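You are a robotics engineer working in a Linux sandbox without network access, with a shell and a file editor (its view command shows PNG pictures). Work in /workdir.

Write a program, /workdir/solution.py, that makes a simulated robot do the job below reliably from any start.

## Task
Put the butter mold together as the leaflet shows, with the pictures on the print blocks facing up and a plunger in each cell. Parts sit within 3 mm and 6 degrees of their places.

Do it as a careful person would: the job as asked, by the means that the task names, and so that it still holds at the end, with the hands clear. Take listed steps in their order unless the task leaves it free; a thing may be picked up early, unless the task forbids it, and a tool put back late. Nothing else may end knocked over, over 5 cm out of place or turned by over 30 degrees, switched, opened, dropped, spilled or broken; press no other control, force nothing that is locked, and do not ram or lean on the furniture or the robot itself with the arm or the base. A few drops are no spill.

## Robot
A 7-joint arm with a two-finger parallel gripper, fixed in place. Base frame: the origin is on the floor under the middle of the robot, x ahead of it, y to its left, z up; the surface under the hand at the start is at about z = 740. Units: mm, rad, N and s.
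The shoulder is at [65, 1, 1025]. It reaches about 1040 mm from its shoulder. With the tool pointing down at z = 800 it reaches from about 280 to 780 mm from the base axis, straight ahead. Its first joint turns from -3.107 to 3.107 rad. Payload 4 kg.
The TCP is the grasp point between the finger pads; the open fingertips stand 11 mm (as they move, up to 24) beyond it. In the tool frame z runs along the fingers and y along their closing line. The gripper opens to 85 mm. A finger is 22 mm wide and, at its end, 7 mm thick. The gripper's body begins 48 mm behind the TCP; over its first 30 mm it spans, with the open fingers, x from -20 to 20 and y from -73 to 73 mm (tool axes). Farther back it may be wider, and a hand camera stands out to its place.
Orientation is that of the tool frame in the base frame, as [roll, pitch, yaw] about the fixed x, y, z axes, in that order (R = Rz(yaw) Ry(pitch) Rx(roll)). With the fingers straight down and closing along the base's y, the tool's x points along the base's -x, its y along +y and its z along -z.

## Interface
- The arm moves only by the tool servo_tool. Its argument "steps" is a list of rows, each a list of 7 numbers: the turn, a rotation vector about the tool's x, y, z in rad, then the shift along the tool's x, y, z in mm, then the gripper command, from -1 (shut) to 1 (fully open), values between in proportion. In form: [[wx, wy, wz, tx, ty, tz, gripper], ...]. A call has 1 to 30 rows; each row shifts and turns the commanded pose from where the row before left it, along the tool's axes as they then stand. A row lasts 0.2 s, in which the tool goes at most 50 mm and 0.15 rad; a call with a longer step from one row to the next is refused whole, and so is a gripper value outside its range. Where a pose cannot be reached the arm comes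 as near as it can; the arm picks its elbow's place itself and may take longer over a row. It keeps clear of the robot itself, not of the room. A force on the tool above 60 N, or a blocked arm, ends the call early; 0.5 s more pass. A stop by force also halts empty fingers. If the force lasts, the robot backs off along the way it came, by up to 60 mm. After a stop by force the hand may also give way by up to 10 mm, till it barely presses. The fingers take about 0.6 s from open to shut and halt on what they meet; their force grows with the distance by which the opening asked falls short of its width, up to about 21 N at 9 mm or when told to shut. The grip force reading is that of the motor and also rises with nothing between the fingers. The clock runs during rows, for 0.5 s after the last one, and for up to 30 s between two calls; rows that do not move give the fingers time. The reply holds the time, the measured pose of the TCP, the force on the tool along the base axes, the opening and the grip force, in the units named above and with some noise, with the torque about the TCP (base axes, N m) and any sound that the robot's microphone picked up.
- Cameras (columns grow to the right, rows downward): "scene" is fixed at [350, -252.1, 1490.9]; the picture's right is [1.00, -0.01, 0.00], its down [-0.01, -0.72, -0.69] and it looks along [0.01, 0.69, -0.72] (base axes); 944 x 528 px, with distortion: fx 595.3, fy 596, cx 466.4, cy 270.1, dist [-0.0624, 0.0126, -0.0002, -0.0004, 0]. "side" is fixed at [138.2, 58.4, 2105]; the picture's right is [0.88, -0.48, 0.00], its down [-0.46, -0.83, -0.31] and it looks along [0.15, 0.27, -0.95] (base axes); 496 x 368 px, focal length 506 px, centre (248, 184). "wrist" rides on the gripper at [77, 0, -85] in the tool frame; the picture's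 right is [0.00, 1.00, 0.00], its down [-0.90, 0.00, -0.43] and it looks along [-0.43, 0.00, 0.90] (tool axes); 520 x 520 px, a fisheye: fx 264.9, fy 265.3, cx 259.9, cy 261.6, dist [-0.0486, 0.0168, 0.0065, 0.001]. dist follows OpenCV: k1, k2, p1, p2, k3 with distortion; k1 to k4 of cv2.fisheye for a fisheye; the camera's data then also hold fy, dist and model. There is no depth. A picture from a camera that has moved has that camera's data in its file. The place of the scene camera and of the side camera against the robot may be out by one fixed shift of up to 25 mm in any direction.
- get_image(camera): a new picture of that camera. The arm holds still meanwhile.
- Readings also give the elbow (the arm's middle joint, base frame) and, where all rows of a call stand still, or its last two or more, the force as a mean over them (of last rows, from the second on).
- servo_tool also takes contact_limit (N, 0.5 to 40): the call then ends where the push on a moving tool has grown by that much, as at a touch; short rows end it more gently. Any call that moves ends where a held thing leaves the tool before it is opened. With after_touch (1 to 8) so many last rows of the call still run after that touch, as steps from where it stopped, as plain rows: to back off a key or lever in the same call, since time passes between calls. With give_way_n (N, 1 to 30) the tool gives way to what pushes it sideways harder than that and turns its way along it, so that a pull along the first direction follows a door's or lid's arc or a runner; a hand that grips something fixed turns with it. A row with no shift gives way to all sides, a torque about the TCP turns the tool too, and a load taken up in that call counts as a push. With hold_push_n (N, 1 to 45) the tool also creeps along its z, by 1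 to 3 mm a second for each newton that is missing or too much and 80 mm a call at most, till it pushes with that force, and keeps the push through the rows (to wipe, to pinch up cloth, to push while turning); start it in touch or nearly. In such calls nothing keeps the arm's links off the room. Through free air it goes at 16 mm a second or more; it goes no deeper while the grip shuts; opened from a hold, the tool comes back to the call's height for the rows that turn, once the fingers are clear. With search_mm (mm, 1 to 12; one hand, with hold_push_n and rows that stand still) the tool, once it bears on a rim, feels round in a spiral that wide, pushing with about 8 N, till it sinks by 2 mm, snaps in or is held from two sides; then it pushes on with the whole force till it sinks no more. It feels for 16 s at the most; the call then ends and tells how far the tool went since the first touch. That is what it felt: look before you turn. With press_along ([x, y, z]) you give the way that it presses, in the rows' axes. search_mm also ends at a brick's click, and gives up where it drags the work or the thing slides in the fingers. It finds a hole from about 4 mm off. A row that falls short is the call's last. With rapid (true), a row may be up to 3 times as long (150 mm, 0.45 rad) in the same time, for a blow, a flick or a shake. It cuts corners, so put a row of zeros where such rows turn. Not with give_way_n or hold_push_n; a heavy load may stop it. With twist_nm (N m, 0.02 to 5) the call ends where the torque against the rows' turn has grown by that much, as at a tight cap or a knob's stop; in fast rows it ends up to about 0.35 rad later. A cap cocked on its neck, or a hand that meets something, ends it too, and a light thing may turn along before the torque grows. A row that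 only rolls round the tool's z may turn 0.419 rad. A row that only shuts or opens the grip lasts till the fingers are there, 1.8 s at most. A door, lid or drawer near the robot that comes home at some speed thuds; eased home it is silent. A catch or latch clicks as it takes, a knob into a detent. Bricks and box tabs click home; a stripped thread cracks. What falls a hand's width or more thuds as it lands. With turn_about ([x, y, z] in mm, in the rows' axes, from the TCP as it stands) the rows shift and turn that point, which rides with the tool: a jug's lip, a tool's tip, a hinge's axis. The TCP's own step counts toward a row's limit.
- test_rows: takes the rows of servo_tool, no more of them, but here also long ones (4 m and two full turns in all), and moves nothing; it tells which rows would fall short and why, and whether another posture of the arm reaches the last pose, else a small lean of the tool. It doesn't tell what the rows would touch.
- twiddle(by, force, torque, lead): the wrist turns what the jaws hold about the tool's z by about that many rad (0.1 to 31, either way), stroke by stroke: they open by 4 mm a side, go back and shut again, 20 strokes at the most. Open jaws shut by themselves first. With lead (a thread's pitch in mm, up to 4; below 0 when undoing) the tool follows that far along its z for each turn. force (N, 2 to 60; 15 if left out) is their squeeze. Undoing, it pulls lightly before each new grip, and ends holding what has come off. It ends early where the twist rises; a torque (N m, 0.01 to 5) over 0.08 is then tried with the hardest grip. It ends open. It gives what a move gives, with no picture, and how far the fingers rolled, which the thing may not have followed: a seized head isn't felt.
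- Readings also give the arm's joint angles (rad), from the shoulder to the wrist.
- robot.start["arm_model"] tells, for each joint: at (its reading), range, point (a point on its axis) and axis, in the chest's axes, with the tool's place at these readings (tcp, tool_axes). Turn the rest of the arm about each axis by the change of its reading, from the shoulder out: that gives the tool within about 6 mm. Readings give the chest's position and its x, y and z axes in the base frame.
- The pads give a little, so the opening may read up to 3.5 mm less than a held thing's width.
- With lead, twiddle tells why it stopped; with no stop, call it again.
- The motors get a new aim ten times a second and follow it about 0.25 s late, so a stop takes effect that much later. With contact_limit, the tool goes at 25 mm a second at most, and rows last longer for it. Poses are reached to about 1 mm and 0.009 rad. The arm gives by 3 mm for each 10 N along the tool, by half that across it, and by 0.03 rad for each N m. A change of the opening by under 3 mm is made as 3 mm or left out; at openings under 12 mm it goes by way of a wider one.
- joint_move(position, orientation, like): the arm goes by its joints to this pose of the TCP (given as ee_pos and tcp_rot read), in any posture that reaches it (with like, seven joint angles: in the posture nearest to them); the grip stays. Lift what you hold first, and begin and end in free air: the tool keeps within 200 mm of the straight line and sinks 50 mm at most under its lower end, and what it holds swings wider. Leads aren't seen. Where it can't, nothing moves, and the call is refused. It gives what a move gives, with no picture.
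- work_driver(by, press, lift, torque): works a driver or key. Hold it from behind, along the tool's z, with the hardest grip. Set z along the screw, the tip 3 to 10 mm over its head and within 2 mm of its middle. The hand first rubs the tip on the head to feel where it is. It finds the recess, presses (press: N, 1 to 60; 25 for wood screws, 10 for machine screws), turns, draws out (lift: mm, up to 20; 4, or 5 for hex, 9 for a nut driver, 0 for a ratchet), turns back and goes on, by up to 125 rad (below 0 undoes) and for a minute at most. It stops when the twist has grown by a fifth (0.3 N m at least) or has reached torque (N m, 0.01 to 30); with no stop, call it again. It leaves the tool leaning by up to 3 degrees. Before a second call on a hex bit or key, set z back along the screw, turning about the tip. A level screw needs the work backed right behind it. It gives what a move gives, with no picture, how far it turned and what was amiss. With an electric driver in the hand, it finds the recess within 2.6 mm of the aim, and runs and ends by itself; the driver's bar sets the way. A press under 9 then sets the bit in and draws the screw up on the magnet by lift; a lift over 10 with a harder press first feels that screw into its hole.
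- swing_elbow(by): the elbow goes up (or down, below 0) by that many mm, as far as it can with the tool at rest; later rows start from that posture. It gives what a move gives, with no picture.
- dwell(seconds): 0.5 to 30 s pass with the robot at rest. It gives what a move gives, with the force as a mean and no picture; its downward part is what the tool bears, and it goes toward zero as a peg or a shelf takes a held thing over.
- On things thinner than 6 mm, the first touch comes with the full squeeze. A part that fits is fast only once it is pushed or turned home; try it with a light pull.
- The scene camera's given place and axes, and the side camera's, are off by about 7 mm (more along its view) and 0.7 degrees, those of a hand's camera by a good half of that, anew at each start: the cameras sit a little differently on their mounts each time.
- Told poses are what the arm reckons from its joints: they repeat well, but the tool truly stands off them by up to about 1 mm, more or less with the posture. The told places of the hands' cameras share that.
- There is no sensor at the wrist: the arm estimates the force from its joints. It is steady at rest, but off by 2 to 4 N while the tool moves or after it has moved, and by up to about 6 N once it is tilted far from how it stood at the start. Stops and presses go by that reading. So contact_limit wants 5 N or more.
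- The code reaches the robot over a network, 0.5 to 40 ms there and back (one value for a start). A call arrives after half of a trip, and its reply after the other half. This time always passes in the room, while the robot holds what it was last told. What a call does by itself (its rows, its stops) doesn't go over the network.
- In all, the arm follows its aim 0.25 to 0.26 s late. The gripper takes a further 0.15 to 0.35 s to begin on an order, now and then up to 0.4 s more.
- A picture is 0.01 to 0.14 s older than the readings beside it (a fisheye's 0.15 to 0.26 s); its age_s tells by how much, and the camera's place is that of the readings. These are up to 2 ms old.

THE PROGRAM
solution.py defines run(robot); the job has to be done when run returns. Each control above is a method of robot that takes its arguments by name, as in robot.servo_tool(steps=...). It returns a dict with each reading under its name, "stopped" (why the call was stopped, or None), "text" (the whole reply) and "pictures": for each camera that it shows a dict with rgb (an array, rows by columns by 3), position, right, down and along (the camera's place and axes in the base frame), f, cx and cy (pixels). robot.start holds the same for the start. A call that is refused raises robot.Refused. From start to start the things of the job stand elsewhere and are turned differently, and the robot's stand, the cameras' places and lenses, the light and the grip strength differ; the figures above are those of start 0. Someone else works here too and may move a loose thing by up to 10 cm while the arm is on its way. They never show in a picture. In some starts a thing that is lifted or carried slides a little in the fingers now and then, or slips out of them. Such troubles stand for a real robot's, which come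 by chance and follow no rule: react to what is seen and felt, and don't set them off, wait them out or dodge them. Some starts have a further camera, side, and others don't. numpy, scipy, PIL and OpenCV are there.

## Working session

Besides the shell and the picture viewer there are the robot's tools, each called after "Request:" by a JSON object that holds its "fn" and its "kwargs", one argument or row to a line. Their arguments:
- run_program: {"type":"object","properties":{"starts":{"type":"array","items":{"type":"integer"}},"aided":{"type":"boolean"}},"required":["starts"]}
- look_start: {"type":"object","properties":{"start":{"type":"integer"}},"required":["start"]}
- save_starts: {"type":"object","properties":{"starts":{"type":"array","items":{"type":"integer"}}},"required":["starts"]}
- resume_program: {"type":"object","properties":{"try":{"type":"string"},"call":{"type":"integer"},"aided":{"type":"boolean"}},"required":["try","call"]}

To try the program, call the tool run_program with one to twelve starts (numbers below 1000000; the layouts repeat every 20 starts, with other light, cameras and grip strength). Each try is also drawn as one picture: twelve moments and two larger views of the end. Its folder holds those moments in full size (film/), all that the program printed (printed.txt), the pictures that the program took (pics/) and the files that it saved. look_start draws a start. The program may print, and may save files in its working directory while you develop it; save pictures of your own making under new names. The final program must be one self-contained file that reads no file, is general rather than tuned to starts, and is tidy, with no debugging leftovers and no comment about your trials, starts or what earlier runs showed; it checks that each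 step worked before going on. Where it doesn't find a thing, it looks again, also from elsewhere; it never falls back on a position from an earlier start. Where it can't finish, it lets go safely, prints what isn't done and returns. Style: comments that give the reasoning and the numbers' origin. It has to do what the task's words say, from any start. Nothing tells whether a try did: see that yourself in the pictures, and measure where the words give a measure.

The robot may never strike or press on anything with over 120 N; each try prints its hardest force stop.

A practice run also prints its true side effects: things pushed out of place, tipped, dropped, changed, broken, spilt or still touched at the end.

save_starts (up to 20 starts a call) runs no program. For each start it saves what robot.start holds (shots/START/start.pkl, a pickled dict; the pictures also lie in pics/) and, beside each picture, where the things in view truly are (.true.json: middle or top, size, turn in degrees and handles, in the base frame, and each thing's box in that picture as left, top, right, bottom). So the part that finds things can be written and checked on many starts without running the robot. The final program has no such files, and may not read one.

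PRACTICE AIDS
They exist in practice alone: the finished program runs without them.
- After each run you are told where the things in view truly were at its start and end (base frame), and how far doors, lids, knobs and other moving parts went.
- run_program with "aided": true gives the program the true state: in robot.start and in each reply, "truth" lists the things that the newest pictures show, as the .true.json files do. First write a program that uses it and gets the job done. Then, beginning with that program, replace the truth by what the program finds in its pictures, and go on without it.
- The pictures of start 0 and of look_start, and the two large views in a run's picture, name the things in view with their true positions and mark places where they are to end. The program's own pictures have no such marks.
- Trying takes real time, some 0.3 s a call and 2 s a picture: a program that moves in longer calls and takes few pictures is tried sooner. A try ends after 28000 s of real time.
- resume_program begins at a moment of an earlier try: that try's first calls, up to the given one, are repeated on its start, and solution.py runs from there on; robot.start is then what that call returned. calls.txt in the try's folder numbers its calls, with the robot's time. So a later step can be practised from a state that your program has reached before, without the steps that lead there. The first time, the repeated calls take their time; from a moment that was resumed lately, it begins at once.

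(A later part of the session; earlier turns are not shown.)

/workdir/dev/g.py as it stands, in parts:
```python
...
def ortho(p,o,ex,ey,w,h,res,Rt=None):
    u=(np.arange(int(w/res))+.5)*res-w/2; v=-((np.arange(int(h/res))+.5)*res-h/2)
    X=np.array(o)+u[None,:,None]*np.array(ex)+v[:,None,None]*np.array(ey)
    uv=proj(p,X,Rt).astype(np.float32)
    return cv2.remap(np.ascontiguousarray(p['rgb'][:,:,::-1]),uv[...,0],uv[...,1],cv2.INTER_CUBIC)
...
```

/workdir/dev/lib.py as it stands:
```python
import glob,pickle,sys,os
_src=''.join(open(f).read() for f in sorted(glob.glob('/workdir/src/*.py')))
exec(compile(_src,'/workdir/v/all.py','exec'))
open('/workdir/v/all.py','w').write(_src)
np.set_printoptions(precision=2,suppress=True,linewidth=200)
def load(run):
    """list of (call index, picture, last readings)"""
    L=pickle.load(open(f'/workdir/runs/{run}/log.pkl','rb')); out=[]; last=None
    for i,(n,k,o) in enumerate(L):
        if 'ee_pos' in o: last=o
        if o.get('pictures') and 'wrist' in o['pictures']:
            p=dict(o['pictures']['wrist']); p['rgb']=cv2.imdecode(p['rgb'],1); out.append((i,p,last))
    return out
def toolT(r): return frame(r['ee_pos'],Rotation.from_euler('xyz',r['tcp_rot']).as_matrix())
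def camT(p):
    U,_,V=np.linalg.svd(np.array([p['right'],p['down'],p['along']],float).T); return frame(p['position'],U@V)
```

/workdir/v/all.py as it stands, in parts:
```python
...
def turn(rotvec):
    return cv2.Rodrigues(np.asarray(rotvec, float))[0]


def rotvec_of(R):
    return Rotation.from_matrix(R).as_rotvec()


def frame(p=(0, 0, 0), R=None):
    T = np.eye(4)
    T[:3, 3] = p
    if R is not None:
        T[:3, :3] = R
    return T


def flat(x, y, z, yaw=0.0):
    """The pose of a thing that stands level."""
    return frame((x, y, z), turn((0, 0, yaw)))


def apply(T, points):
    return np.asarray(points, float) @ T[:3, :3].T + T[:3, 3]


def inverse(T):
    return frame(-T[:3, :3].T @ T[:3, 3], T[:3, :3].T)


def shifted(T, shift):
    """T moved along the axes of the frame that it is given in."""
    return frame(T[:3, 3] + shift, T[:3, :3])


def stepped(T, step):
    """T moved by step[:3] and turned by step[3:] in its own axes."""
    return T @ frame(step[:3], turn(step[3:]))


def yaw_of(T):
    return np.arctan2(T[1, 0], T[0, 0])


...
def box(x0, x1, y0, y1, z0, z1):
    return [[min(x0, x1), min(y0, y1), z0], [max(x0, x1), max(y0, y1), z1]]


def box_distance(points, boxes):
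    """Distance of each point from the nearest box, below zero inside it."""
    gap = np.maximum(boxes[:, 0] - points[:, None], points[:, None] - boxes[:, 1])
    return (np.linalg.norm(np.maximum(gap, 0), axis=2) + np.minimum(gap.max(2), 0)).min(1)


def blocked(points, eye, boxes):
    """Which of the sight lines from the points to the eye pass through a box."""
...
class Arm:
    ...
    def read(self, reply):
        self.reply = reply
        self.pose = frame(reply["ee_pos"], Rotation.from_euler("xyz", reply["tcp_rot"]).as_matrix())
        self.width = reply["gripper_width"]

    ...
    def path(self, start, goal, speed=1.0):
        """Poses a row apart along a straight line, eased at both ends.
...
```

```bash
cd /workdir; cat > src/20_vision.py <<'EOF'


# ---------------------------------------------------------------- shapes

class Shape:
    """A part as boxes and one upright round peg (radius, foot, top), with points on its edges.

    Its origin is the middle of its underside.
    """

    def __init__(self, name, boxes, peg=None, spacing=2.5):
        self.name, self.peg = name, peg
        self.boxes = np.array(boxes, float)
        self.solid = self.boxes
        if peg:
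            r, foot, top = peg
            self.solid = np.concatenate([self.boxes, [box(-r, r, -r, r, foot, top)]])
        self.height = self.solid[:, 1, 2].max()
        self.half = self.solid[:, 1, :2].max(0)
        found = [self.edge_points(b, axis, a, c, spacing)
                 for b in self.boxes for axis in range(3) for a in (0, 1) for c in (0, 1)]
        self.points, self.along, self.outward = (np.concatenate(x) for x in zip(*found))

    def edge_points(self, b, axis, side1, side2, spacing):
        """Points on one edge of a box, where it is an outer edge of the whole part too."""
        u, v = (axis + 1) % 3, (axis + 2) % 3
        length = b[1, axis] - b[0, axis]
        count = max(1, int((length - 2) / spacing))
        points = np.zeros((count, 3))
        points[:, axis] = b[0, axis] + 1 + (np.arange(count) + 0.5) * (length - 2) / count
        points[:, u], points[:, v] = b[side1, u], b[side2, v]
        du, dv = np.eye(3)[u] * (2 * side1 - 1), np.eye(3)[v] * (2 * side2 - 1)
        for probe in (du + dv, du - dv, dv - du):
            points = points[box_distance(points + 0.1 * probe, self.boxes) > 0]
        return points, np.tile(np.eye(3)[axis], (len(points), 1)), np.tile(du + dv, (len(points), 1))

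    def outline(self, eye):
        """Points, directions and outward sides of all edges, the peg's as seen from eye."""
        if not self.peg:
            return self.points, self.along, self.outward
        r, foot, top = self.peg
        towards = np.arctan2(eye[1], eye[0])
        aside = np.arccos(min(r / max(np.hypot(eye[0], eye[1]), 1e-6), 1))
        levels = np.arange(foot + 2, top - 2, 2.5)
        rim = towards + np.linspace(aside + 0.2, 2 * np.pi - aside - 0.2, 9)
        angles = np.concatenate([np.repeat([towards - aside, towards + aside], len(levels)), rim])
        radial = np.stack([np.cos(angles), np.sin(angles), 0 * angles], 1)
        on_rim = (np.arange(len(angles)) >= 2 * len(levels))[:, None]
        points = r * radial + np.outer(np.concatenate([levels, levels, np.full(len(rim), top)]), (0, 0, 1))
        along = np.where(on_rim, np.cross((0, 0, 1), radial), (0, 0, 1))
        return (np.vstack([self.points, points]), np.vstack([self.along, along]),
                np.vstack([self.outward, radial + on_rim * (0, 0, 1)]))

    def cover(self):
        """Boxes that hide what lies behind them; the peg as a cross that stays inside its outline."""
        if not self.peg:
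            return self.boxes
        r, foot, top = self.peg
        return np.concatenate([self.boxes, [box(-a * r, a * r, -b * r, b * r, foot, top - 0.5)
                                            for a, b in ((0.92, 0.38), (0.7, 0.7), (0.38, 0.92))]])


def fingertip(width):
    """How far the tips stand beyond the TCP: they swing on 57 mm links, from 11 mm open to 24 shut."""
    return 11 + 0.955 * (np.sqrt(57.15 ** 2 - (width / 2 - 4.9) ** 2) - 43.0)


def hand_boxes(width):
    """The hand at this opening in the tool frame, as measured in pictures. The first four are the fingers."""
    tip, w = fingertip(width), width / 2
    boxes = [box(-11, 11, s * w, s * (w + 7), tip - 40, tip) for s in (-1, 1)]
    boxes += [box(-9, 9, s * (w + 7), s * (w + 13), tip - 40, tip - 4) for s in (-1, 1)]
    boxes += [box(-20, 20, s * w, s * (w + 15), tip - 55, tip - 39) for s in (-1, 1)]
    boxes += [box(-14, 14, s * w, s * (w + 31), tip - 62, tip - 41) for s in (-1, 1)]
    knuckles = max(w + 31, 66)
    return np.array(boxes + [
        box(-20, 20, -w - 10, w + 10, -100, tip - 55), box(-20, 20, -20, 20, -100, -48),
        box(-14, 14, -knuckles, knuckles, -110, -55), box(-55, 42, -42, 42, -310, -78),
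        box(42, 103, -17, 17, -125, -76), box(30, 78, -48, 48, -170, -130)], float)


# ---------------------------------------------------------------- pictures

class View:
    """One picture with its camera's pose; for the wrist camera also the hand's pose and opening."""

    def __init__(self, picture, camera, tool=None, width=None):
        self.rgb, self.camera, self.tool, self.width = picture["rgb"], camera, tool, width
        self.focal = np.array([picture["f"], picture.get("fy", picture["f"])])
        self.centre = np.array([picture["cx"], picture["cy"]])
        self.dist = picture.get("dist", np.zeros(5))
        self.fisheye = picture.get("model") == "fisheye"
        self.smooth = cv2.GaussianBlur(self.rgb.astype(np.float32), (0, 0), 0.7)

    @property
    def eye(self):
        return self.camera[:3, 3]

    def project(self, points):
        c = (points - self.eye) @ self.camera[:3, :3]
        r, k = np.hypot(c[..., 0], c[..., 1]) + 1e-9, self.dist
        angle = np.arctan2(r, c[..., 2])
        if self.fisheye:
            a2 = np.minimum(angle, 1.3) ** 2
            radius = angle * (1 + a2 * (k[0] + a2 * (k[1] + a2 * (k[2] + a2 * k[3]))))
        else:
            t = np.tan(np.minimum(angle, 1.2))
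            radius = t * (1 + k[0] * t ** 2 + k[1] * t ** 4)
        return self.centre + self.focal * c[..., :2] * (radius / r)[..., None]

    def inside(self, pixels, margin=6):
        size = np.array(self.rgb.shape[1::-1])
        ok = ((pixels > margin) & (pixels < size - 1 - margin)).all(-1)
        if self.fisheye:
            # The fisheye's image circle has a radius of some 280 px.
            ok &= np.linalg.norm(pixels - self.centre, axis=-1) < 278 - margin
        return ok

    def sample(self, pixels, image=None):
        pixels = pixels.astype(np.float32)
        image = self.smooth if image is None else image
        return cv2.remap(image, pixels[..., 0], pixels[..., 1], cv2.INTER_LINEAR, borderMode=cv2.BORDER_REPLICATE)

    def shows(self, points, others=(), slack=1.0):
        """Which points are in the picture and hidden neither by the hand nor by the other things."""
        ok = self.inside(self.project(points))
        covers = [(T, shape.cover()) for shape, T in others]
        if self.tool is not None:
            covers.append((self.tool, hand_boxes(self.width)[:-2]))
        for T, boxes in covers:
            back = inverse(T)
            ok[ok] = ~blocked(apply(back, points[ok]), apply(back, self.eye), boxes + [[-slack], [slack]])
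        return ok


class Edges:
    """The edges of a shape that one view shows, and the picture's contrast across each."""

    STEP = 0.5

    def __init__(self, shape, T, view, others, reach):
        eye = apply(inverse(T), view.eye)
        points, along, outward = shape.outline(eye)
        seen = ~blocked(points + 0.05 * outward, eye, shape.cover())
        seen[seen] = view.shows(apply(T, points[seen]), others)
        points, along = points[seen], along[seen]
        pixels = view.project(apply(T, points))
        tangent = view.project(apply(T, points + along)) - pixels
        scale = np.linalg.norm(tangent, axis=1)
        keep = scale > 0.2
        self.view, self.points, self.pixels = view, points[keep], pixels[keep]
        tangent = tangent[keep] / scale[keep, None]
        self.normal = tangent[:, ::-1] * (-1, 1)
        self.offsets = np.arange(-reach, reach + 0.01, self.STEP)
        self.contrast = np.zeros((len(self.points), len(self.offsets)), np.float32)
        self.crowded = np.zeros(len(self.points), bool)
        if not len(self.points):
            return
        across = np.arange(-reach - self.STEP, reach + self.STEP + 0.01, self.STEP)
        lines = self.pixels[:, None] + across[None, :, None] * self.normal[:, None]
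        colours = sum(view.sample(lines + side * tangent[:, None]) for side in (-1.2, 0, 1.2)) / 3
        self.contrast = np.linalg.norm(colours[:, 2:] - colours[:, :-2], axis=2) / np.sqrt(3)
        # Two edges under 3.5 px apart blur into each other, so neither shows its true place.
        apart = self.pixels[None] - self.pixels[:, None]
        across_by = np.abs(np.einsum("ijk,ik->ij", apart, self.normal))
        along_by = np.abs(np.einsum("ijk,ik->ij", apart, tangent))
        offside = np.linalg.norm(np.cross(self.points[None] - self.points[:, None], along[keep][:, None]), axis=2)
        self.crowded = ((across_by < 3.5) & (along_by < 3) & (offside > 1.5)
                        & (np.abs(tangent @ tangent.T) > 0.9)).any(1)

    def moves(self, T, camera_step=None):
        """How far each edge moves across itself in the picture if the part stands at T."""
        points = apply(T, self.points)
        if camera_step is not None:
            camera = self.view.camera
            points = apply(camera @ inverse(stepped(camera, camera_step)), points)
        return ((self.view.project(points) - self.pixels) * self.normal).sum(1)

    def slopes(self, T):
        return np.stack([self.moves(stepped(T, step)) for step in np.eye(6) * 1e-3], 1) / 1e-3

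    def peaks(self, spread):
        """The offset of the likeliest picture edge for each model edge, and its contrast."""
        c = self.contrast
        summit = (c[:, 1:-1] >= c[:, :-2]) & (c[:, 1:-1] > c[:, 2:])
        score = summit * np.sqrt(c[:, 1:-1]) * np.exp(-0.5 * (self.offsets[1:-1] / spread) ** 2)
        best, rows = score.argmax(1) + 1, np.arange(len(c))
        left, middle, right = c[rows, best - 1], c[rows, best], c[rows, best + 1]
        fine = 0.5 * (left - right) / np.minimum(left - 2 * middle + right, -1e-6)
        return self.offsets[best] + self.STEP * np.clip(fine, -1, 1), middle * (score.max(1, initial=0) > 0)

    def weights(self, spread):
        offset, contrast = self.peaks(spread)
        weight = contrast ** 2 / (contrast ** 2 + 16) / (1 + (offset / (0.4 * spread)) ** 2) ** 2
        return offset, weight * np.where(self.crowded, 0.1, 1)


def snap(shape, T, views, others, shift, swing):
    """The level pose near T, within shift and swing, whose edges meet the most contrast."""
    reach = min(40, int(shift * 1.5 * max(v.focal[0] / np.linalg.norm(v.eye - T[:3, 3]) for v in views)) + 6)
    shifts = np.linspace(-shift, shift, 2 * min(int(shift / 0.7) + 1, 9) + 1)
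    swings = np.linspace(-swing, swing, 2 * min(int(swing * shape.half.max() / 1.0) + 1, 7) + 1)
    trials = np.array(list(itertools.product(shifts, shifts, swings)))
    scores = np.zeros(len(trials))
    for view in views:
        edges = Edges(shape, T, view, others, reach)
        some = np.arange(0, len(edges.points), len(edges.points) // 250 + 1)
        if len(some):
            contrast = np.sqrt(cv2.GaussianBlur(edges.contrast[some], (7, 1), 1.5))
            index = (trials @ edges.slopes(T)[some][:, [0, 1, 5]].T + reach) / Edges.STEP
            index = np.clip(np.rint(index).astype(int), 0, contrast.shape[1] - 1)
            scores += (contrast - contrast.mean(1, keepdims=True))[np.arange(len(some)), index].sum(1)
    x, y, yaw = trials[scores.argmax()]
    return stepped(T, (x, y, 0, 0, 0, yaw))


def fit(shape, T, views, others, doubt, prior=None, spreads=(2.5, 1.5, 1.0, 0.8)):
    """Lays the shape's edges onto those in the views.

    doubt says how far the pose may be from the prior along and about its own axes. Returns the
    pose and the share of the visible edges that then lie on a picture edge.
    """
    prior = T if prior is None else prior
    stiffness = np.diag(1 / np.asarray(doubt, float) ** 2)
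    for spread in spreads:
        away = inverse(prior) @ T
        H, g = stiffness.copy(), -stiffness @ np.r_[away[:3, 3], rotvec_of(away[:3, :3])]
        for view in views:
            edges = Edges(shape, T, view, others, int(2.5 * spread) + 1)
            if len(edges.points):
                offset, weight = edges.weights(spread)
                J = edges.slopes(T)
                # Neighbouring points err alike, so each counts as good to a whole pixel only.
                H += J.T @ (J * weight[:, None])
                g += J.T @ (offset * weight)
        T = stepped(T, np.linalg.solve(H, g))
    return T, agreement(shape, T, views, others)


def agreement(shape, T, views, others):
    hits = total = 0
    for view in views:
        edges = Edges(shape, T, view, others, 3)
        if len(edges.points):
            offset, contrast = edges.peaks(1.5)
            clear = ~edges.crowded
            hits += ((np.abs(offset) < 1.0) & (contrast > 2.5))[clear].sum()
            total += clear.sum()
    return hits / max(total, 25)
EOF
cat > src/25_parts.py <<'EOF'


# ---------------------------------------------------------------- the parts

def make_shapes(slot_in=21.5, slot_out=34.5, slot_end=146.5, floor=16, pocket=20, pitch=53, rib=5, groove=5.5,
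                land=0.5, notch0=122, notch1=138, notch=54, leg=34, bar0=28, bar1=40, knob=7, foot=12, handle=9,
                bl=158, bw=58, bh=24, sl=146, st=6, sh=62, dt=5, dw=26.5, dh=66, kw=21, kh=20, cw=43.5, ct=7, ch=54,
                pw=21, ph=72, last=101):
    g = pitch * np.arange(-2, 3)
    both = (-1, 1)
    base = [box(-bl, bl, -bw, bw, 0, floor), box(-slot_end, slot_end, -slot_in, slot_in, floor, pocket)]
    base += [box(-bl, bl, s * slot_out, s * bw, floor, bh) for s in both]
    base += [box(s * slot_end, s * bl, -slot_out, slot_out, floor, bh) for s in both]
    base += [box(s * last, s * slot_end, -slot_in, slot_in, pocket, bh) for s in both]
    base += [box(x - rib, x + rib, -slot_in, slot_in, pocket, bh) for x in g[1:-1]]
    board = [box(-notch0, notch0, -st, land, 0, sh)]
    board += [box(x + groove, x + pitch - groove, land, st, 0, sh) for x in g[:-1]]
    for s in both:
        board += [box(s * (g[-1] + groove), s * notch0, land, st, 0, sh), box(s * notch0, s * notch1, -st, st, 0, notch),
                  box(s * notch1, s * sl, -st, st, 0, sh)]
    clamp = [box(-ct, ct, -cw, cw, bar0, bar1)] + [box(-ct, ct, s * leg, s * cw, 0, bar0) for s in both]
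    return dict(base=Shape("base", base, spacing=4), board=Shape("board", board, spacing=3),
                divider=Shape("divider", [box(-dt, dt, -dw, dw, 0, dh)]),
                block=Shape("block", [box(-kw, kw, -kw, kw, 0, kh)]),
                clamp=Shape("clamp", clamp, (knob, bar1, ch)),
                plunger=Shape("plunger", [box(-pw, pw, -pw, pw, 0, foot)], (handle, foot, ph)))
EOF
cat >> dev/lib.py <<'EOF'
import json
def truth(s):
    T={}
    for f in glob.glob(f'/workdir/shots/{s%20}/pics/*.true.json'):
        for t in json.load(open(f))['things']: T[(t['name'],tuple(t['centre']))]=t
    return [(t['name'].split()[-1],flat(t['centre'][0],t['centre'][1],t['foot_top_z'][0],np.radians(t['yaw']))) for t in T.values()]
def draw(view,items,others=(),k=3,crop=None):
    im=cv2.resize(view.rgb[:,:,::-1],None,fx=k,fy=k,interpolation=cv2.INTER_CUBIC); P=[]
    for i,(sh,T) in enumerate(items):
        e=Edges(sh,T,view,list(others)+[x for j,x in enumerate(items) if j!=i],3)
        for p,c in zip(e.pixels,e.crowded):
            cv2.circle(im,tuple(np.rint(((p+.5)*k-.5)*16).astype(int)),16,(255,255,0) if c else (255,0,255),-1,cv2.LINE_AA,4); P.append(p)
    if crop and P:
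        c=(np.min(P,0)+np.max(P,0))/2*k; im=cv2.getRectSubPix(im,(crop,crop),tuple(np.rint(c)))
    return im
def sheet(ims,n,name='/workdir/v/t.png'):
    ims=list(ims)
    while len(ims)%n: ims.append(ims[0]*0)
    cv2.imwrite(name,np.vstack([np.hstack(ims[i:i+n]) for i in range(0,len(ims),n)]))
EOF
cat > dev/cal.py <<'EOF'
exec(open('/workdir/dev/lib.py').read())
S=make_shapes()
NOM=frame((76.7,0,-84.5),turn((-0.349,-0.3485,1.5425)))
def calibrate(views,T,mount,verbose=True):
    # views: tool poses fixed; unknown base (x,y,z,yaw) + mount
    for spread in (3,2,1.5,1,0.8,0.8):
        H=np.diag(np.r_[np.zeros(3)+1e-6,1e10,1e10,1e-6,np.ones(3)/16,np.ones(3)/0.007**2]); g=np.zeros(12); res=[]
        for v in views:
            v.camera=v.tool@mount
            e=Edges(S['base'],T,v,(),int(2.5*spread)+1); o,w=e.weights(spread)
            J=np.c_[e.slopes(T),np.stack([e.moves(T,s) for s in np.eye(6)*1e-3],1)/1e-3]
            H+=J.T@(J*w[:,None]); g+=J.T@(o*w); res.append(np.sqrt((w*o*o).sum()/w.sum()))
        d=np.linalg.solve(H,g); T=stepped(T,d[:6]); mount=stepped(mount,d[6:])
    for v in views: v.camera=v.tool@mount
    if verbose: print('rms',np.array(res)); print('base',T[:3,3],np.degrees(yaw_of(T)),'mount',mount[:3,3],1000*rotvec_of(mount[:3,:3]@NOM[:3,:3].T))
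    return T,mount
def prep(run,mode,n=15):
    s=int(run.split('start')[1]); P=load(run); T0=[T for n,T in truth(s) if n=='base'][0]
    views=[]
    for i,p,r in P:
        tool=toolT(r) if mode==0 else camT(p)@inverse(NOM)
        views.append(View(p,tool@NOM,tool,r['gripper_width']))
    vs=views[2:n]
    # rough mount from per-view fits
    A=[];b=[]
    for v in vs:
        T=snap(S['base'],T0,[v],(),8,0.02); A.append(np.c_[np.eye(2),-v.tool[:2,:2]]); b.append(T[:2,3])
    x=np.linalg.lstsq(np.vstack(A),np.concatenate(b),rcond=None)[0]
    T=T0.copy(); T[:2,3]=x[:2]; mount=shifted(NOM,[x[2],x[3],0])
    T,mount=calibrate(vs,T,mount)
    for v in views: v.camera=v.tool@mount
    return views,vs,T,mount
if __name__=='__main__':
  for run in ('005_start0','005_start5','005_start12'):
    for mode in (0,1):
        print(run,mode); views,vs,T,mount=prep(run,mode)
        D=[]
        for v in vs:
            T1,q=fit(S['base'],T,[v],(),(5,5,5,.02,.02,.02)); d=inverse(T)@T1; D.append(np.r_[d[:3,3],1000*rotvec_of(d[:3,:3]),q])
        print('scatter',np.std(D,0),'q',np.mean(D,0)[-1])
  sheet([draw(v,[(S['base'],T)],k=2) for v in vs[8:10]],2)
EOF
time python3 dev/cal.py
```

```text
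005_start0 0
rms [0.17 0.16 0.18 0.17 0.22 0.17 0.15 0.17 0.16 0.18 0.17 0.18 0.18]
base [281.42 453.76 738.66] 1.2704468149996195 mount [ 77.96   2.53 -85.24] [-1.34  4.65  3.67]
scatter [0.15 0.12 0.17 2.26 2.59 0.79 0.03] q 0.9119031380670946
005_start0 1
rms [0.16 0.16 0.21 0.17 0.16 0.16 0.15 0.17 0.15 0.17 0.17 0.17 0.19]
base [282.95 454.14 738.06] 1.3528545144723392 mount [ 77.8    2.4  -84.78] [-1.6   5.01  2.51]
scatter [0.14 0.11 0.22 2.64 1.82 0.63 0.03] q 0.9094413202338364
005_start5 0
rms [0.17 0.17 0.19 0.15 0.16 0.16 0.15 0.15 0.18 0.16 0.18 0.15 0.18]
base [522.83 -67.59 739.36] 83.40739689721191 mount [ 76.51   3.2  -85.18] [ 2.01  6.02 -2.88]
scatter [0.11 0.09 0.09 2.96 0.81 0.71 0.03] q 0.9194222121105979
005_start5 1
rms [0.16 0.16 0.16 0.18 0.18 0.17 0.15 0.15 0.18 0.17 0.17 0.18 0.21]
base [522.54 -68.59 739.75] 83.4016912267805 mount [ 76.68   3.12 -85.51] [ 1.42  5.26 -3.67]
scatter [0.11 0.1  0.18 2.69 1.24 0.65 0.03] q 0.9214241472875162
005_start12 0
rms [0.18 0.21 0.21 0.19 0.19 0.16 0.19 0.22 0.21 0.19 0.23 0.23 0.2 ]
base [ 482.48 -176.81  739.21] -176.0782011469455 mount [ 74.98   3.1  -87.52] [ 4.89 -5.96  4.93]
scatter [0.17 0.16 0.23 2.6  2.34 0.86 0.04] q 0.9229836276467377
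005_start12 1
rms [0.19 0.18 0.2  0.18 0.19 0.16 0.17 0.2  0.2  0.19 0.21 0.22 0.22]
base [ 481.36 -176.37  739.67] -176.21202939706083 mount [ 74.8    3.22 -88.22] [ 4.4  -5.13  5.61]
scatter [0.1  0.12 0.18 3.02 2.21 0.62 0.03] q 0.9228233366311795
real	0m49.546s
user	1m27.773s
sys	0m4.812s
```

View /workdir/v/t.png

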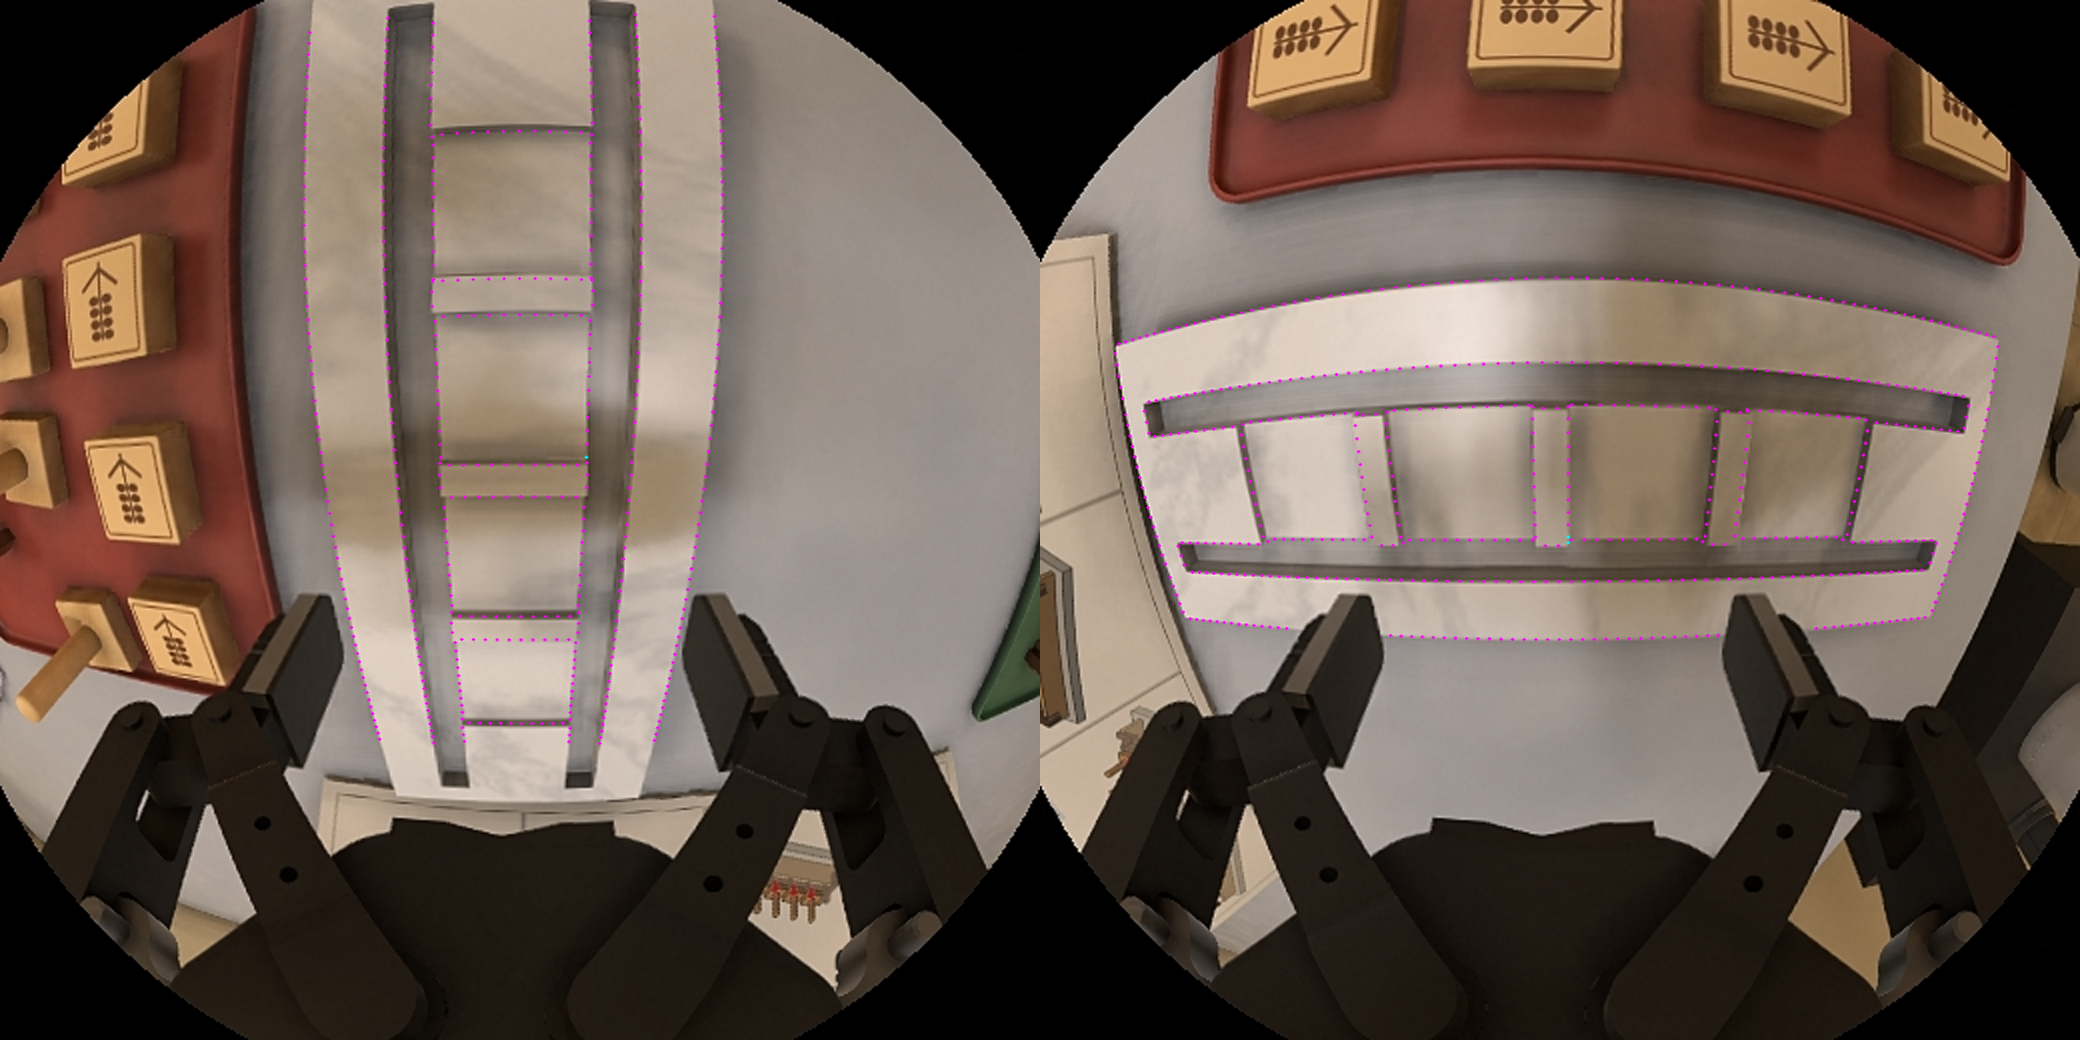

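```bash
cd /workdir; export OMP_NUM_THREADS=1 OPENBLAS_NUM_THREADS=1; cat > dev/shape.py <<'EOF'
import sys; sys.path.insert(0,'/workdir/dev')
src=open('/workdir/dev/cal.py').read().split("if __name__")[0]; exec(src)
from scipy.spatial import cKDTree
import inspect
D0={k:v.default for k,v in inspect.signature(make_shapes).parameters.items()}
def shapefit(name,keys,obs,D,spreads=(3,2,1.5,1,1)):
    # obs: list of [T, views, others]
    D=dict(D)
    for spread in spreads:
        sh=make_shapes(**D)[name]; per=[make_shapes(**{**D,k:D[k]+1e-4})[name] for k in keys]
        n=len(keys); N=n+6*len(obs); H=np.eye(N)*1e-2; g=np.zeros(N)
        for j,(T,vs,others) in enumerate(obs):
            idx=np.r_[np.arange(n),n+6*j+np.arange(6)]
            H[idx[-4:-1],idx[-4:-1]]+=np.array([1e3,1e5,1e5])
            for v in vs:
                e=Edges(sh,T,v,others,int(2.5*spread)+1)
                if len(e.points)<10: continue
                o,w=e.weights(spread); eye=apply(inverse(T),v.eye); p0=sh.outline(eye)[0]; ii=cKDTree(p0).query(e.points)[1]
                cols=[]
                for s in per:
                    p1=s.outline(eye)[0]
                    d=(p1[cKDTree(p1).query(e.points)[1]]-e.points); d[np.linalg.norm(d,axis=1)>1e-3]=0
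                    cols.append(((v.project(apply(T,e.points+d))-e.pixels)*e.normal).sum(1)/1e-4)
                J=np.c_[np.array(cols).T,e.slopes(T)]
                H[np.ix_(idx,idx)]+=J.T@(J*w[:,None]); g[idx]+=J.T@(o*w)
        d=np.linalg.solve(H,g)
        for i,k in enumerate(keys): D[k]+=d[i]
        for j,ob in enumerate(obs): ob[0]=stepped(ob[0],d[n+6*j:n+6*j+6])
    print(name,{k:round(float(D[k]),2) for k in keys})
    return D
if __name__=='__main__':
  ims=[]
  for run in ('005_start0','005_start5','005_start12'):
    views,vs,T,mount=prep(run,0); tr=truth(int(run.split('start')[1])); dz=T[2,3]-740
    shapefit('base',['slot_in','slot_out','slot_end','pocket','pitch','rib','last','bw'],[[T,vs,()]],D0,(1,1))
    things=[(S[n],shifted(T,(0,0,dz))) for n,T in tr if n!='base']
    def near(T): return [v for v in views[15:] if np.linalg.norm(v.eye-T[:3,3])<240]
    for i,(sh,T) in enumerate(things):
        o=things[:i]+things[i+1:]
        if near(T): things[i]=(sh,fit(sh,T,near(T),o,(2,2,.1,.001,.001,.02))[0])
    for name,keys in (('board',['pitch','groove','land','notch0','notch1','notch','sl','st','sh']),('divider',['dt','dw','dh']),('block',['kw','kh']),('clamp',['leg','bar0','bar1','knob','cw','ct','ch']),('plunger',['foot','handle','pw','ph'])):
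        obs=[[T,near(T),things[:i]+things[i+1:]] for i,(sh,T) in enumerate(things) if sh.name==name and near(T)]
        D=shapefit(name,keys,obs,D0)
        if run.endswith('12') and name in('clamp','plunger','board'):
            for v in sorted(obs[0][1],key=lambda v:np.linalg.norm(v.eye-obs[0][0][:3,3]))[1:4]: ims.append(draw(v,[(make_shapes(**D)[name],obs[0][0])],obs[0][2],3,600))
  sheet(ims,3)
EOF
time python3 dev/shape.py | grep -v rms
```

```text
base [281.42 453.76 738.66] 1.2704468149996195 mount [ 77.96   2.53 -85.24] [-1.34  4.65  3.67]
base {'slot_in': 21.44, 'slot_out': 34.5, 'slot_end': 146.46, 'pocket': 19.53, 'pitch': 53.35, 'rib': 4.91, 'last': 100.58, 'bw': 57.94}
board {'pitch': 53.79, 'groove': 5.31, 'land': 1.05, 'notch0': 123.16, 'notch1': 138.51, 'notch': 56.03, 'sl': 145.71, 'st': 5.95, 'sh': 62.34}
divider {'dt': 4.56, 'dw': 25.73, 'dh': 65.67}
block {'kw': 21.09, 'kh': 19.63}
clamp {'leg': 34.53, 'bar0': 23.44, 'bar1': 34.8, 'knob': 6.74, 'cw': 43.05, 'ct': 6.81, 'ch': 52.73}
plunger {'foot': 13.3, 'handle': 8.0, 'pw': 20.78, 'ph': 70.68}
base [522.83 -67.59 739.36] 83.40739689721191 mount [ 76.51   3.2  -85.18] [ 2.01  6.02 -2.88]
base {'slot_in': 21.42, 'slot_out': 34.58, 'slot_end': 146.69, 'pocket': 19.32, 'pitch': 53.38, 'rib': 4.98, 'last': 100.91, 'bw': 57.92}
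board {'pitch': 53.73, 'groove': 5.47, 'land': 0.95, 'notch0': 122.95, 'notch1': 138.21, 'notch': 56.21, 'sl': 145.53, 'st': 5.87, 'sh': 62.3}
divider {'dt': 4.58, 'dw': 25.92, 'dh': 65.86}
block {'kw': 20.99, 'kh': 19.72}
clamp {'leg': 34.61, 'bar0': 23.04, 'bar1': 36.27, 'knob': 6.82, 'cw': 43.21, 'ct': 6.79, 'ch': 52.77}
plunger {'foot': 13.59, 'handle': 7.95, 'pw': 20.68, 'ph': 71.1}
base [ 482.48 -176.81  739.21] -176.0782011469455 mount [ 74.98   3.1  -87.52] [ 4.89 -5.96  4.93]
base {'slot_in': 21.41, 'slot_out': 34.57, 'slot_end': 146.52, 'pocket': 19.41, 'pitch': 53.21, 'rib': 4.96, 'last': 100.69, 'bw': 57.82}
board {'pitch': 53.86, 'groove': 5.53, 'land': 0.92, 'notch0': 123.03, 'notch1': 138.33, 'notch': 55.75, 'sl': 145.56, 'st': 5.86, 'sh': 62.04}
divider {'dt': 4.53, 'dw': 25.91, 'dh': 65.7}
block {'kw': 20.87, 'kh': 19.65}
clamp {'leg': 34.67, 'bar0': 22.83, 'bar1': 37.22, 'knob': 6.79, 'cw': 43.33, 'ct': 6.83, 'ch': 52.52}
plunger {'foot': 13.54, 'handle': 7.93, 'pw': 20.59, 'ph': 72.33}
real	1m7.595s
user	1m4.461s
sys	0m3.060s
```

View /workdir/v/t.png

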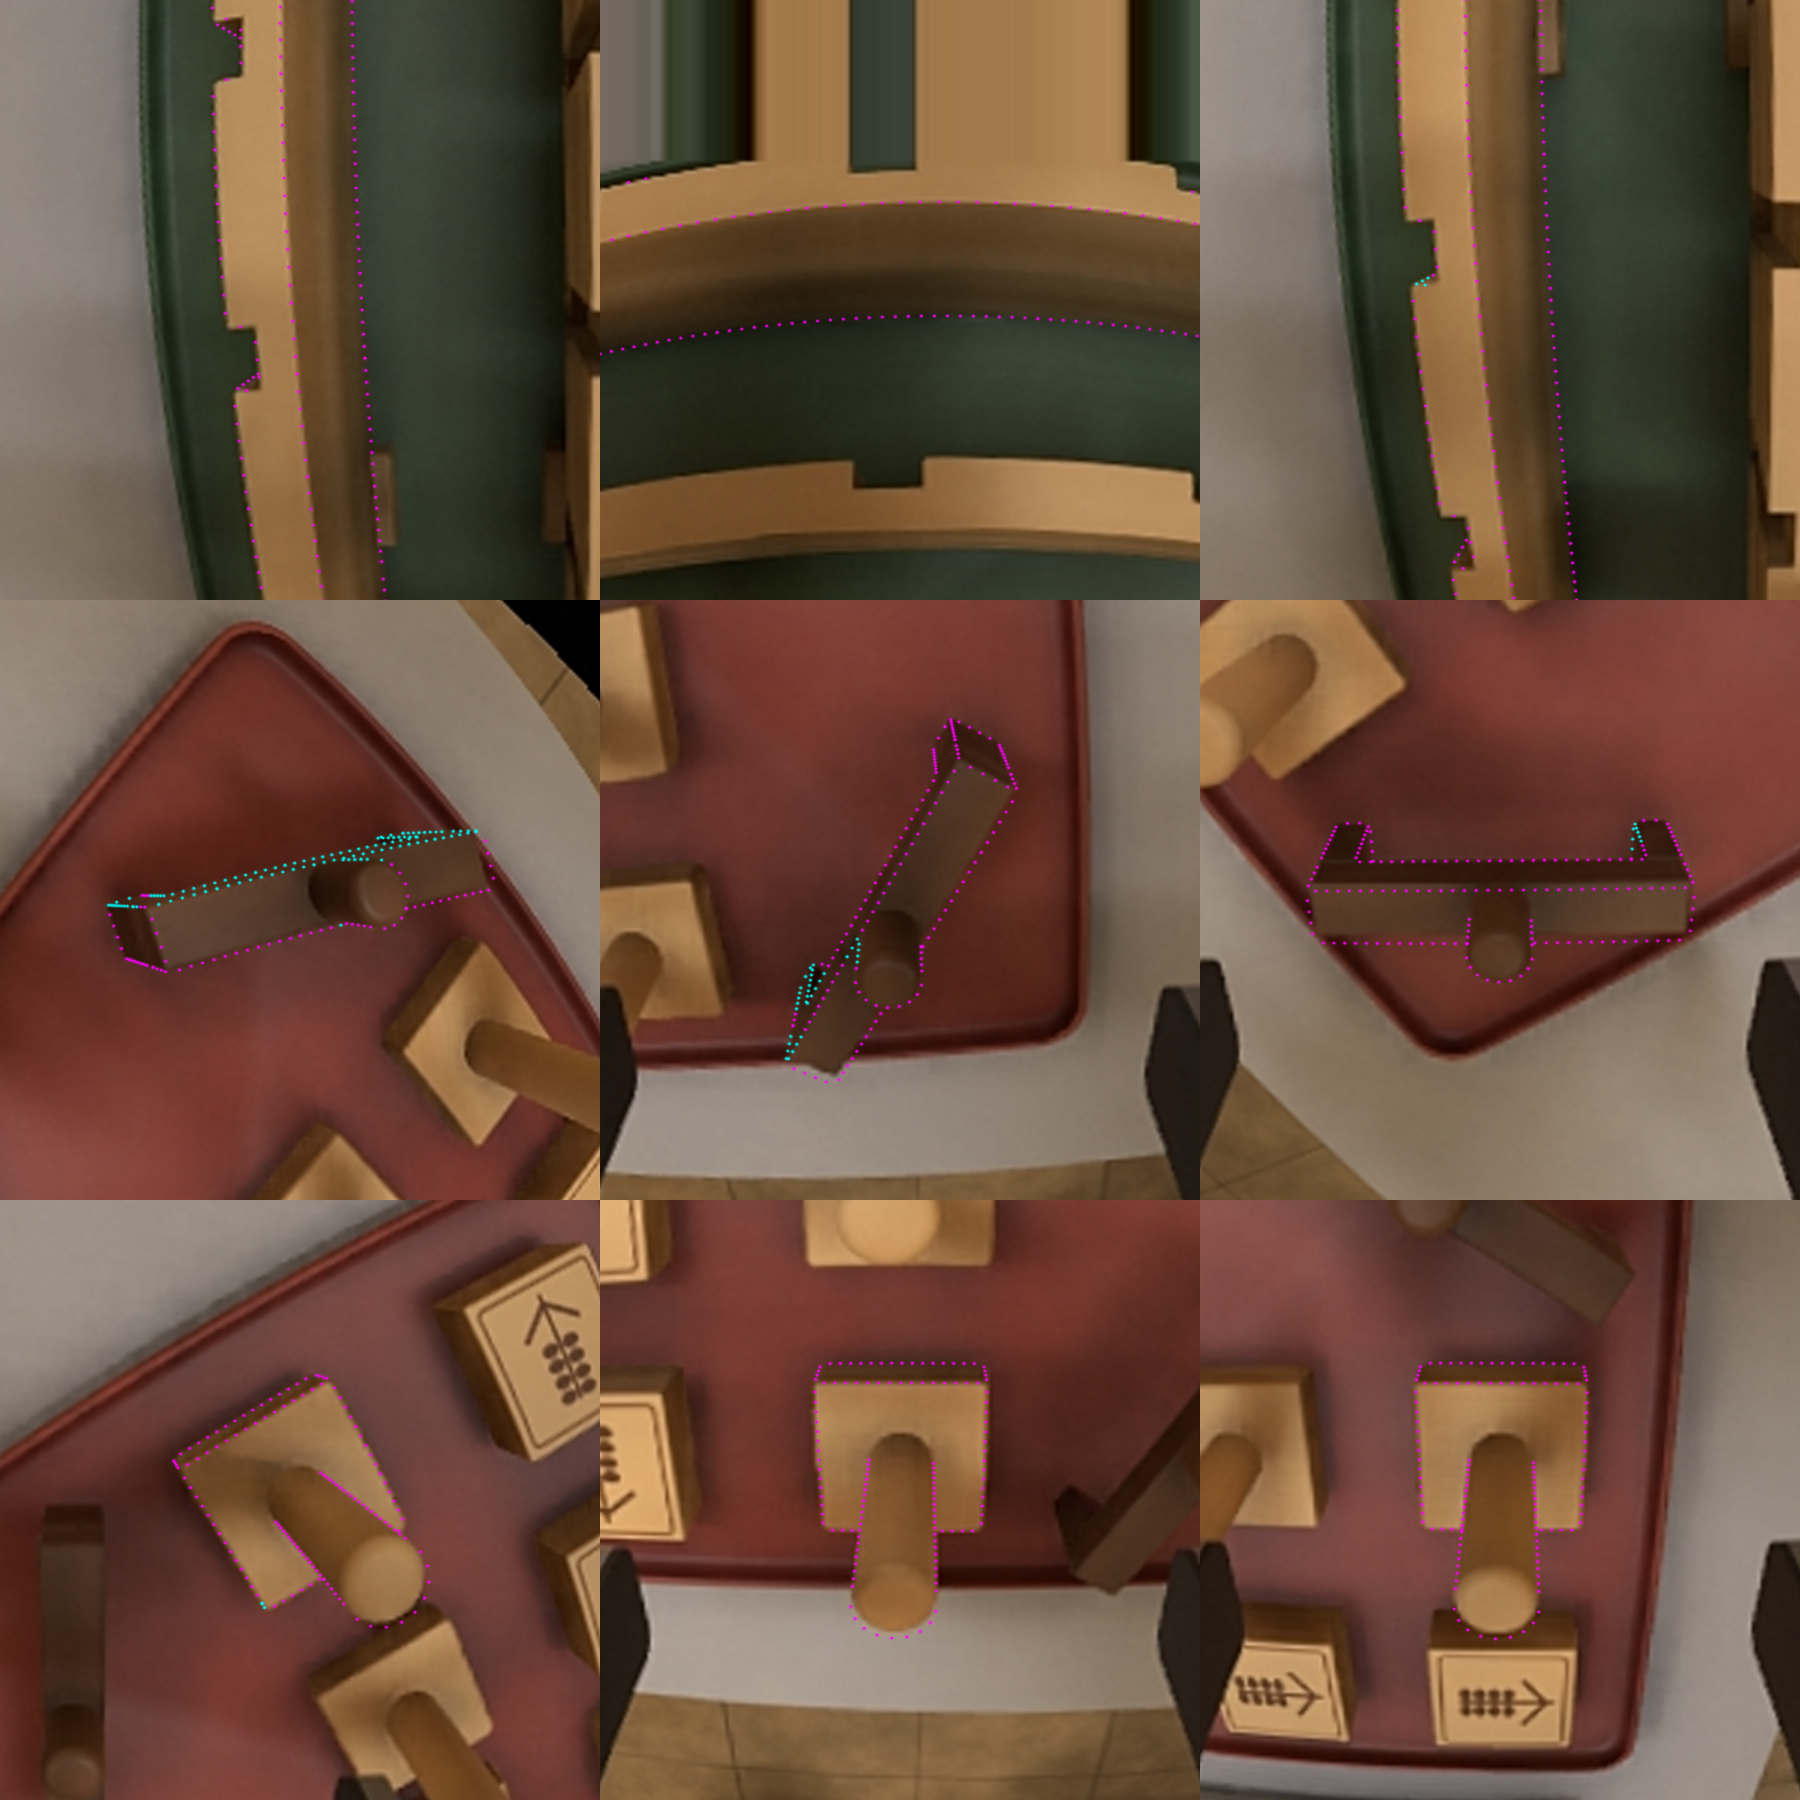

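```bash
cd /workdir; export OMP_NUM_THREADS=1 OPENBLAS_NUM_THREADS=1; python3 - <<'EOF'
import re
s=open('src/25_parts.py').read()
for k,v in dict(pitch=53.8,last=102.2,rib=5.3,land=1,notch0=123,notch1=138.4,notch=56,leg=34.6,bar0=22,bar1=34,knob=6.9,handle=8,foot=13,dt=4.7,dw=26.1,sl=145.7,cw=43.3,ph=71,ch=53,pw=20.8).items():
    s=re.sub(r'\b%s=[\d.]+'%k,'%s=%s'%(k,v),s,1)
open('src/25_parts.py','w').write(s)
EOF
sed -i "s/\[\[T,vs,()\]\],D0,(1,1))/[[T,vs,()]],D0,(1.5,1,1,1))/; s/spreads=(3,2,1.5,1,1)/spreads=(2,2,1.5,1.5,1,1,1)/" dev/shape.py; time python3 dev/shape.py | grep -v rms
```

```text
base [281.69 453.77 739.07] 1.2995892907082467 mount [ 77.86   2.52 -85.62] [-1.32  4.99  3.2 ]
base {'slot_in': 21.4, 'slot_out': 34.49, 'slot_end': 146.39, 'pocket': 19.38, 'pitch': 53.98, 'rib': 4.97, 'last': 102.88, 'bw': 57.9}
board {'pitch': 54.0, 'groove': 5.37, 'land': 1.06, 'notch0': 123.26, 'notch1': 138.49, 'notch': 56.16, 'sl': 145.63, 'st': 5.95, 'sh': 62.34}
divider {'dt': 4.5, 'dw': 25.66, 'dh': 65.74}
block {'kw': 21.09, 'kh': 19.65}
clamp {'leg': 34.47, 'bar0': 23.3, 'bar1': 34.14, 'knob': 6.71, 'cw': 43.08, 'ct': 6.77, 'ch': 52.8}
plunger {'foot': 13.3, 'handle': 7.9, 'pw': 20.78, 'ph': 70.58}
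base [522.83 -67.59 739.55] 83.40884362078044 mount [ 76.49   3.2  -85.35] [ 2.02  6.09 -2.89]
base {'slot_in': 21.39, 'slot_out': 34.6, 'slot_end': 146.68, 'pocket': 19.12, 'pitch': 53.96, 'rib': 4.89, 'last': 102.95, 'bw': 57.9}
board {'pitch': 53.87, 'groove': 5.48, 'land': 0.98, 'notch0': 123.02, 'notch1': 138.21, 'notch': 56.19, 'sl': 145.51, 'st': 5.87, 'sh': 62.21}
divider {'dt': 4.52, 'dw': 25.78, 'dh': 65.89}
block {'kw': 20.99, 'kh': 19.71}
clamp {'leg': 34.65, 'bar0': 22.83, 'bar1': 34.18, 'knob': 6.8, 'cw': 43.24, 'ct': 6.73, 'ch': 52.65}
plunger {'foot': 13.56, 'handle': 7.93, 'pw': 20.68, 'ph': 70.34}
base [ 482.76 -176.79  739.28] -176.10016726624613 mount [ 75.02   3.22 -87.59] [ 5.64 -6.2   5.37]
base {'slot_in': 21.37, 'slot_out': 34.58, 'slot_end': 146.54, 'pocket': 19.23, 'pitch': 53.94, 'rib': 4.89, 'last': 102.85, 'bw': 57.78}
board {'pitch': 53.89, 'groove': 5.53, 'land': 0.93, 'notch0': 123.03, 'notch1': 138.34, 'notch': 55.77, 'sl': 145.57, 'st': 5.86, 'sh': 62.06}
divider {'dt': 4.46, 'dw': 25.83, 'dh': 65.74}
block {'kw': 20.87, 'kh': 19.66}
clamp {'leg': 34.87, 'bar0': 22.82, 'bar1': 34.05, 'knob': 6.77, 'cw': 43.3, 'ct': 6.85, 'ch': 52.43}
plunger {'foot': 13.57, 'handle': 7.92, 'pw': 20.58, 'ph': 70.36}<stdin>:4: DeprecationWarning: 'count' is passed as positional argument

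real	1m37.010s
user	1m33.783s
sys	0m3.179s
```

```bash
cd /workdir; python3 -c "
import sys,json; sys.path.insert(0,'dev')
from g import *
ims=[]
for s in range(12,20):
    d=pickle.load(open(f'shots/{s}/start.pkl','rb')); p=d['pictures']['scene']
    T=json.load(open(f'shots/{s}/pics/000_scene.true.json'))['things']
    dv=[t for t in T if 'divider' in t['name']]; y=np.radians(dv[0]['yaw']); b=T[0]['centre']
    ims.append(ortho(p,[b[0],b[1],750],[np.sin(y),-np.cos(y),0],[np.cos(y),np.sin(y),0],1200,600,1.4))
cv2.imwrite('v/t.png',np.vstack([np.hstack(ims[k:k+2]) for k in (0,2,4,6)]))
"
```

```text
(no output)
```

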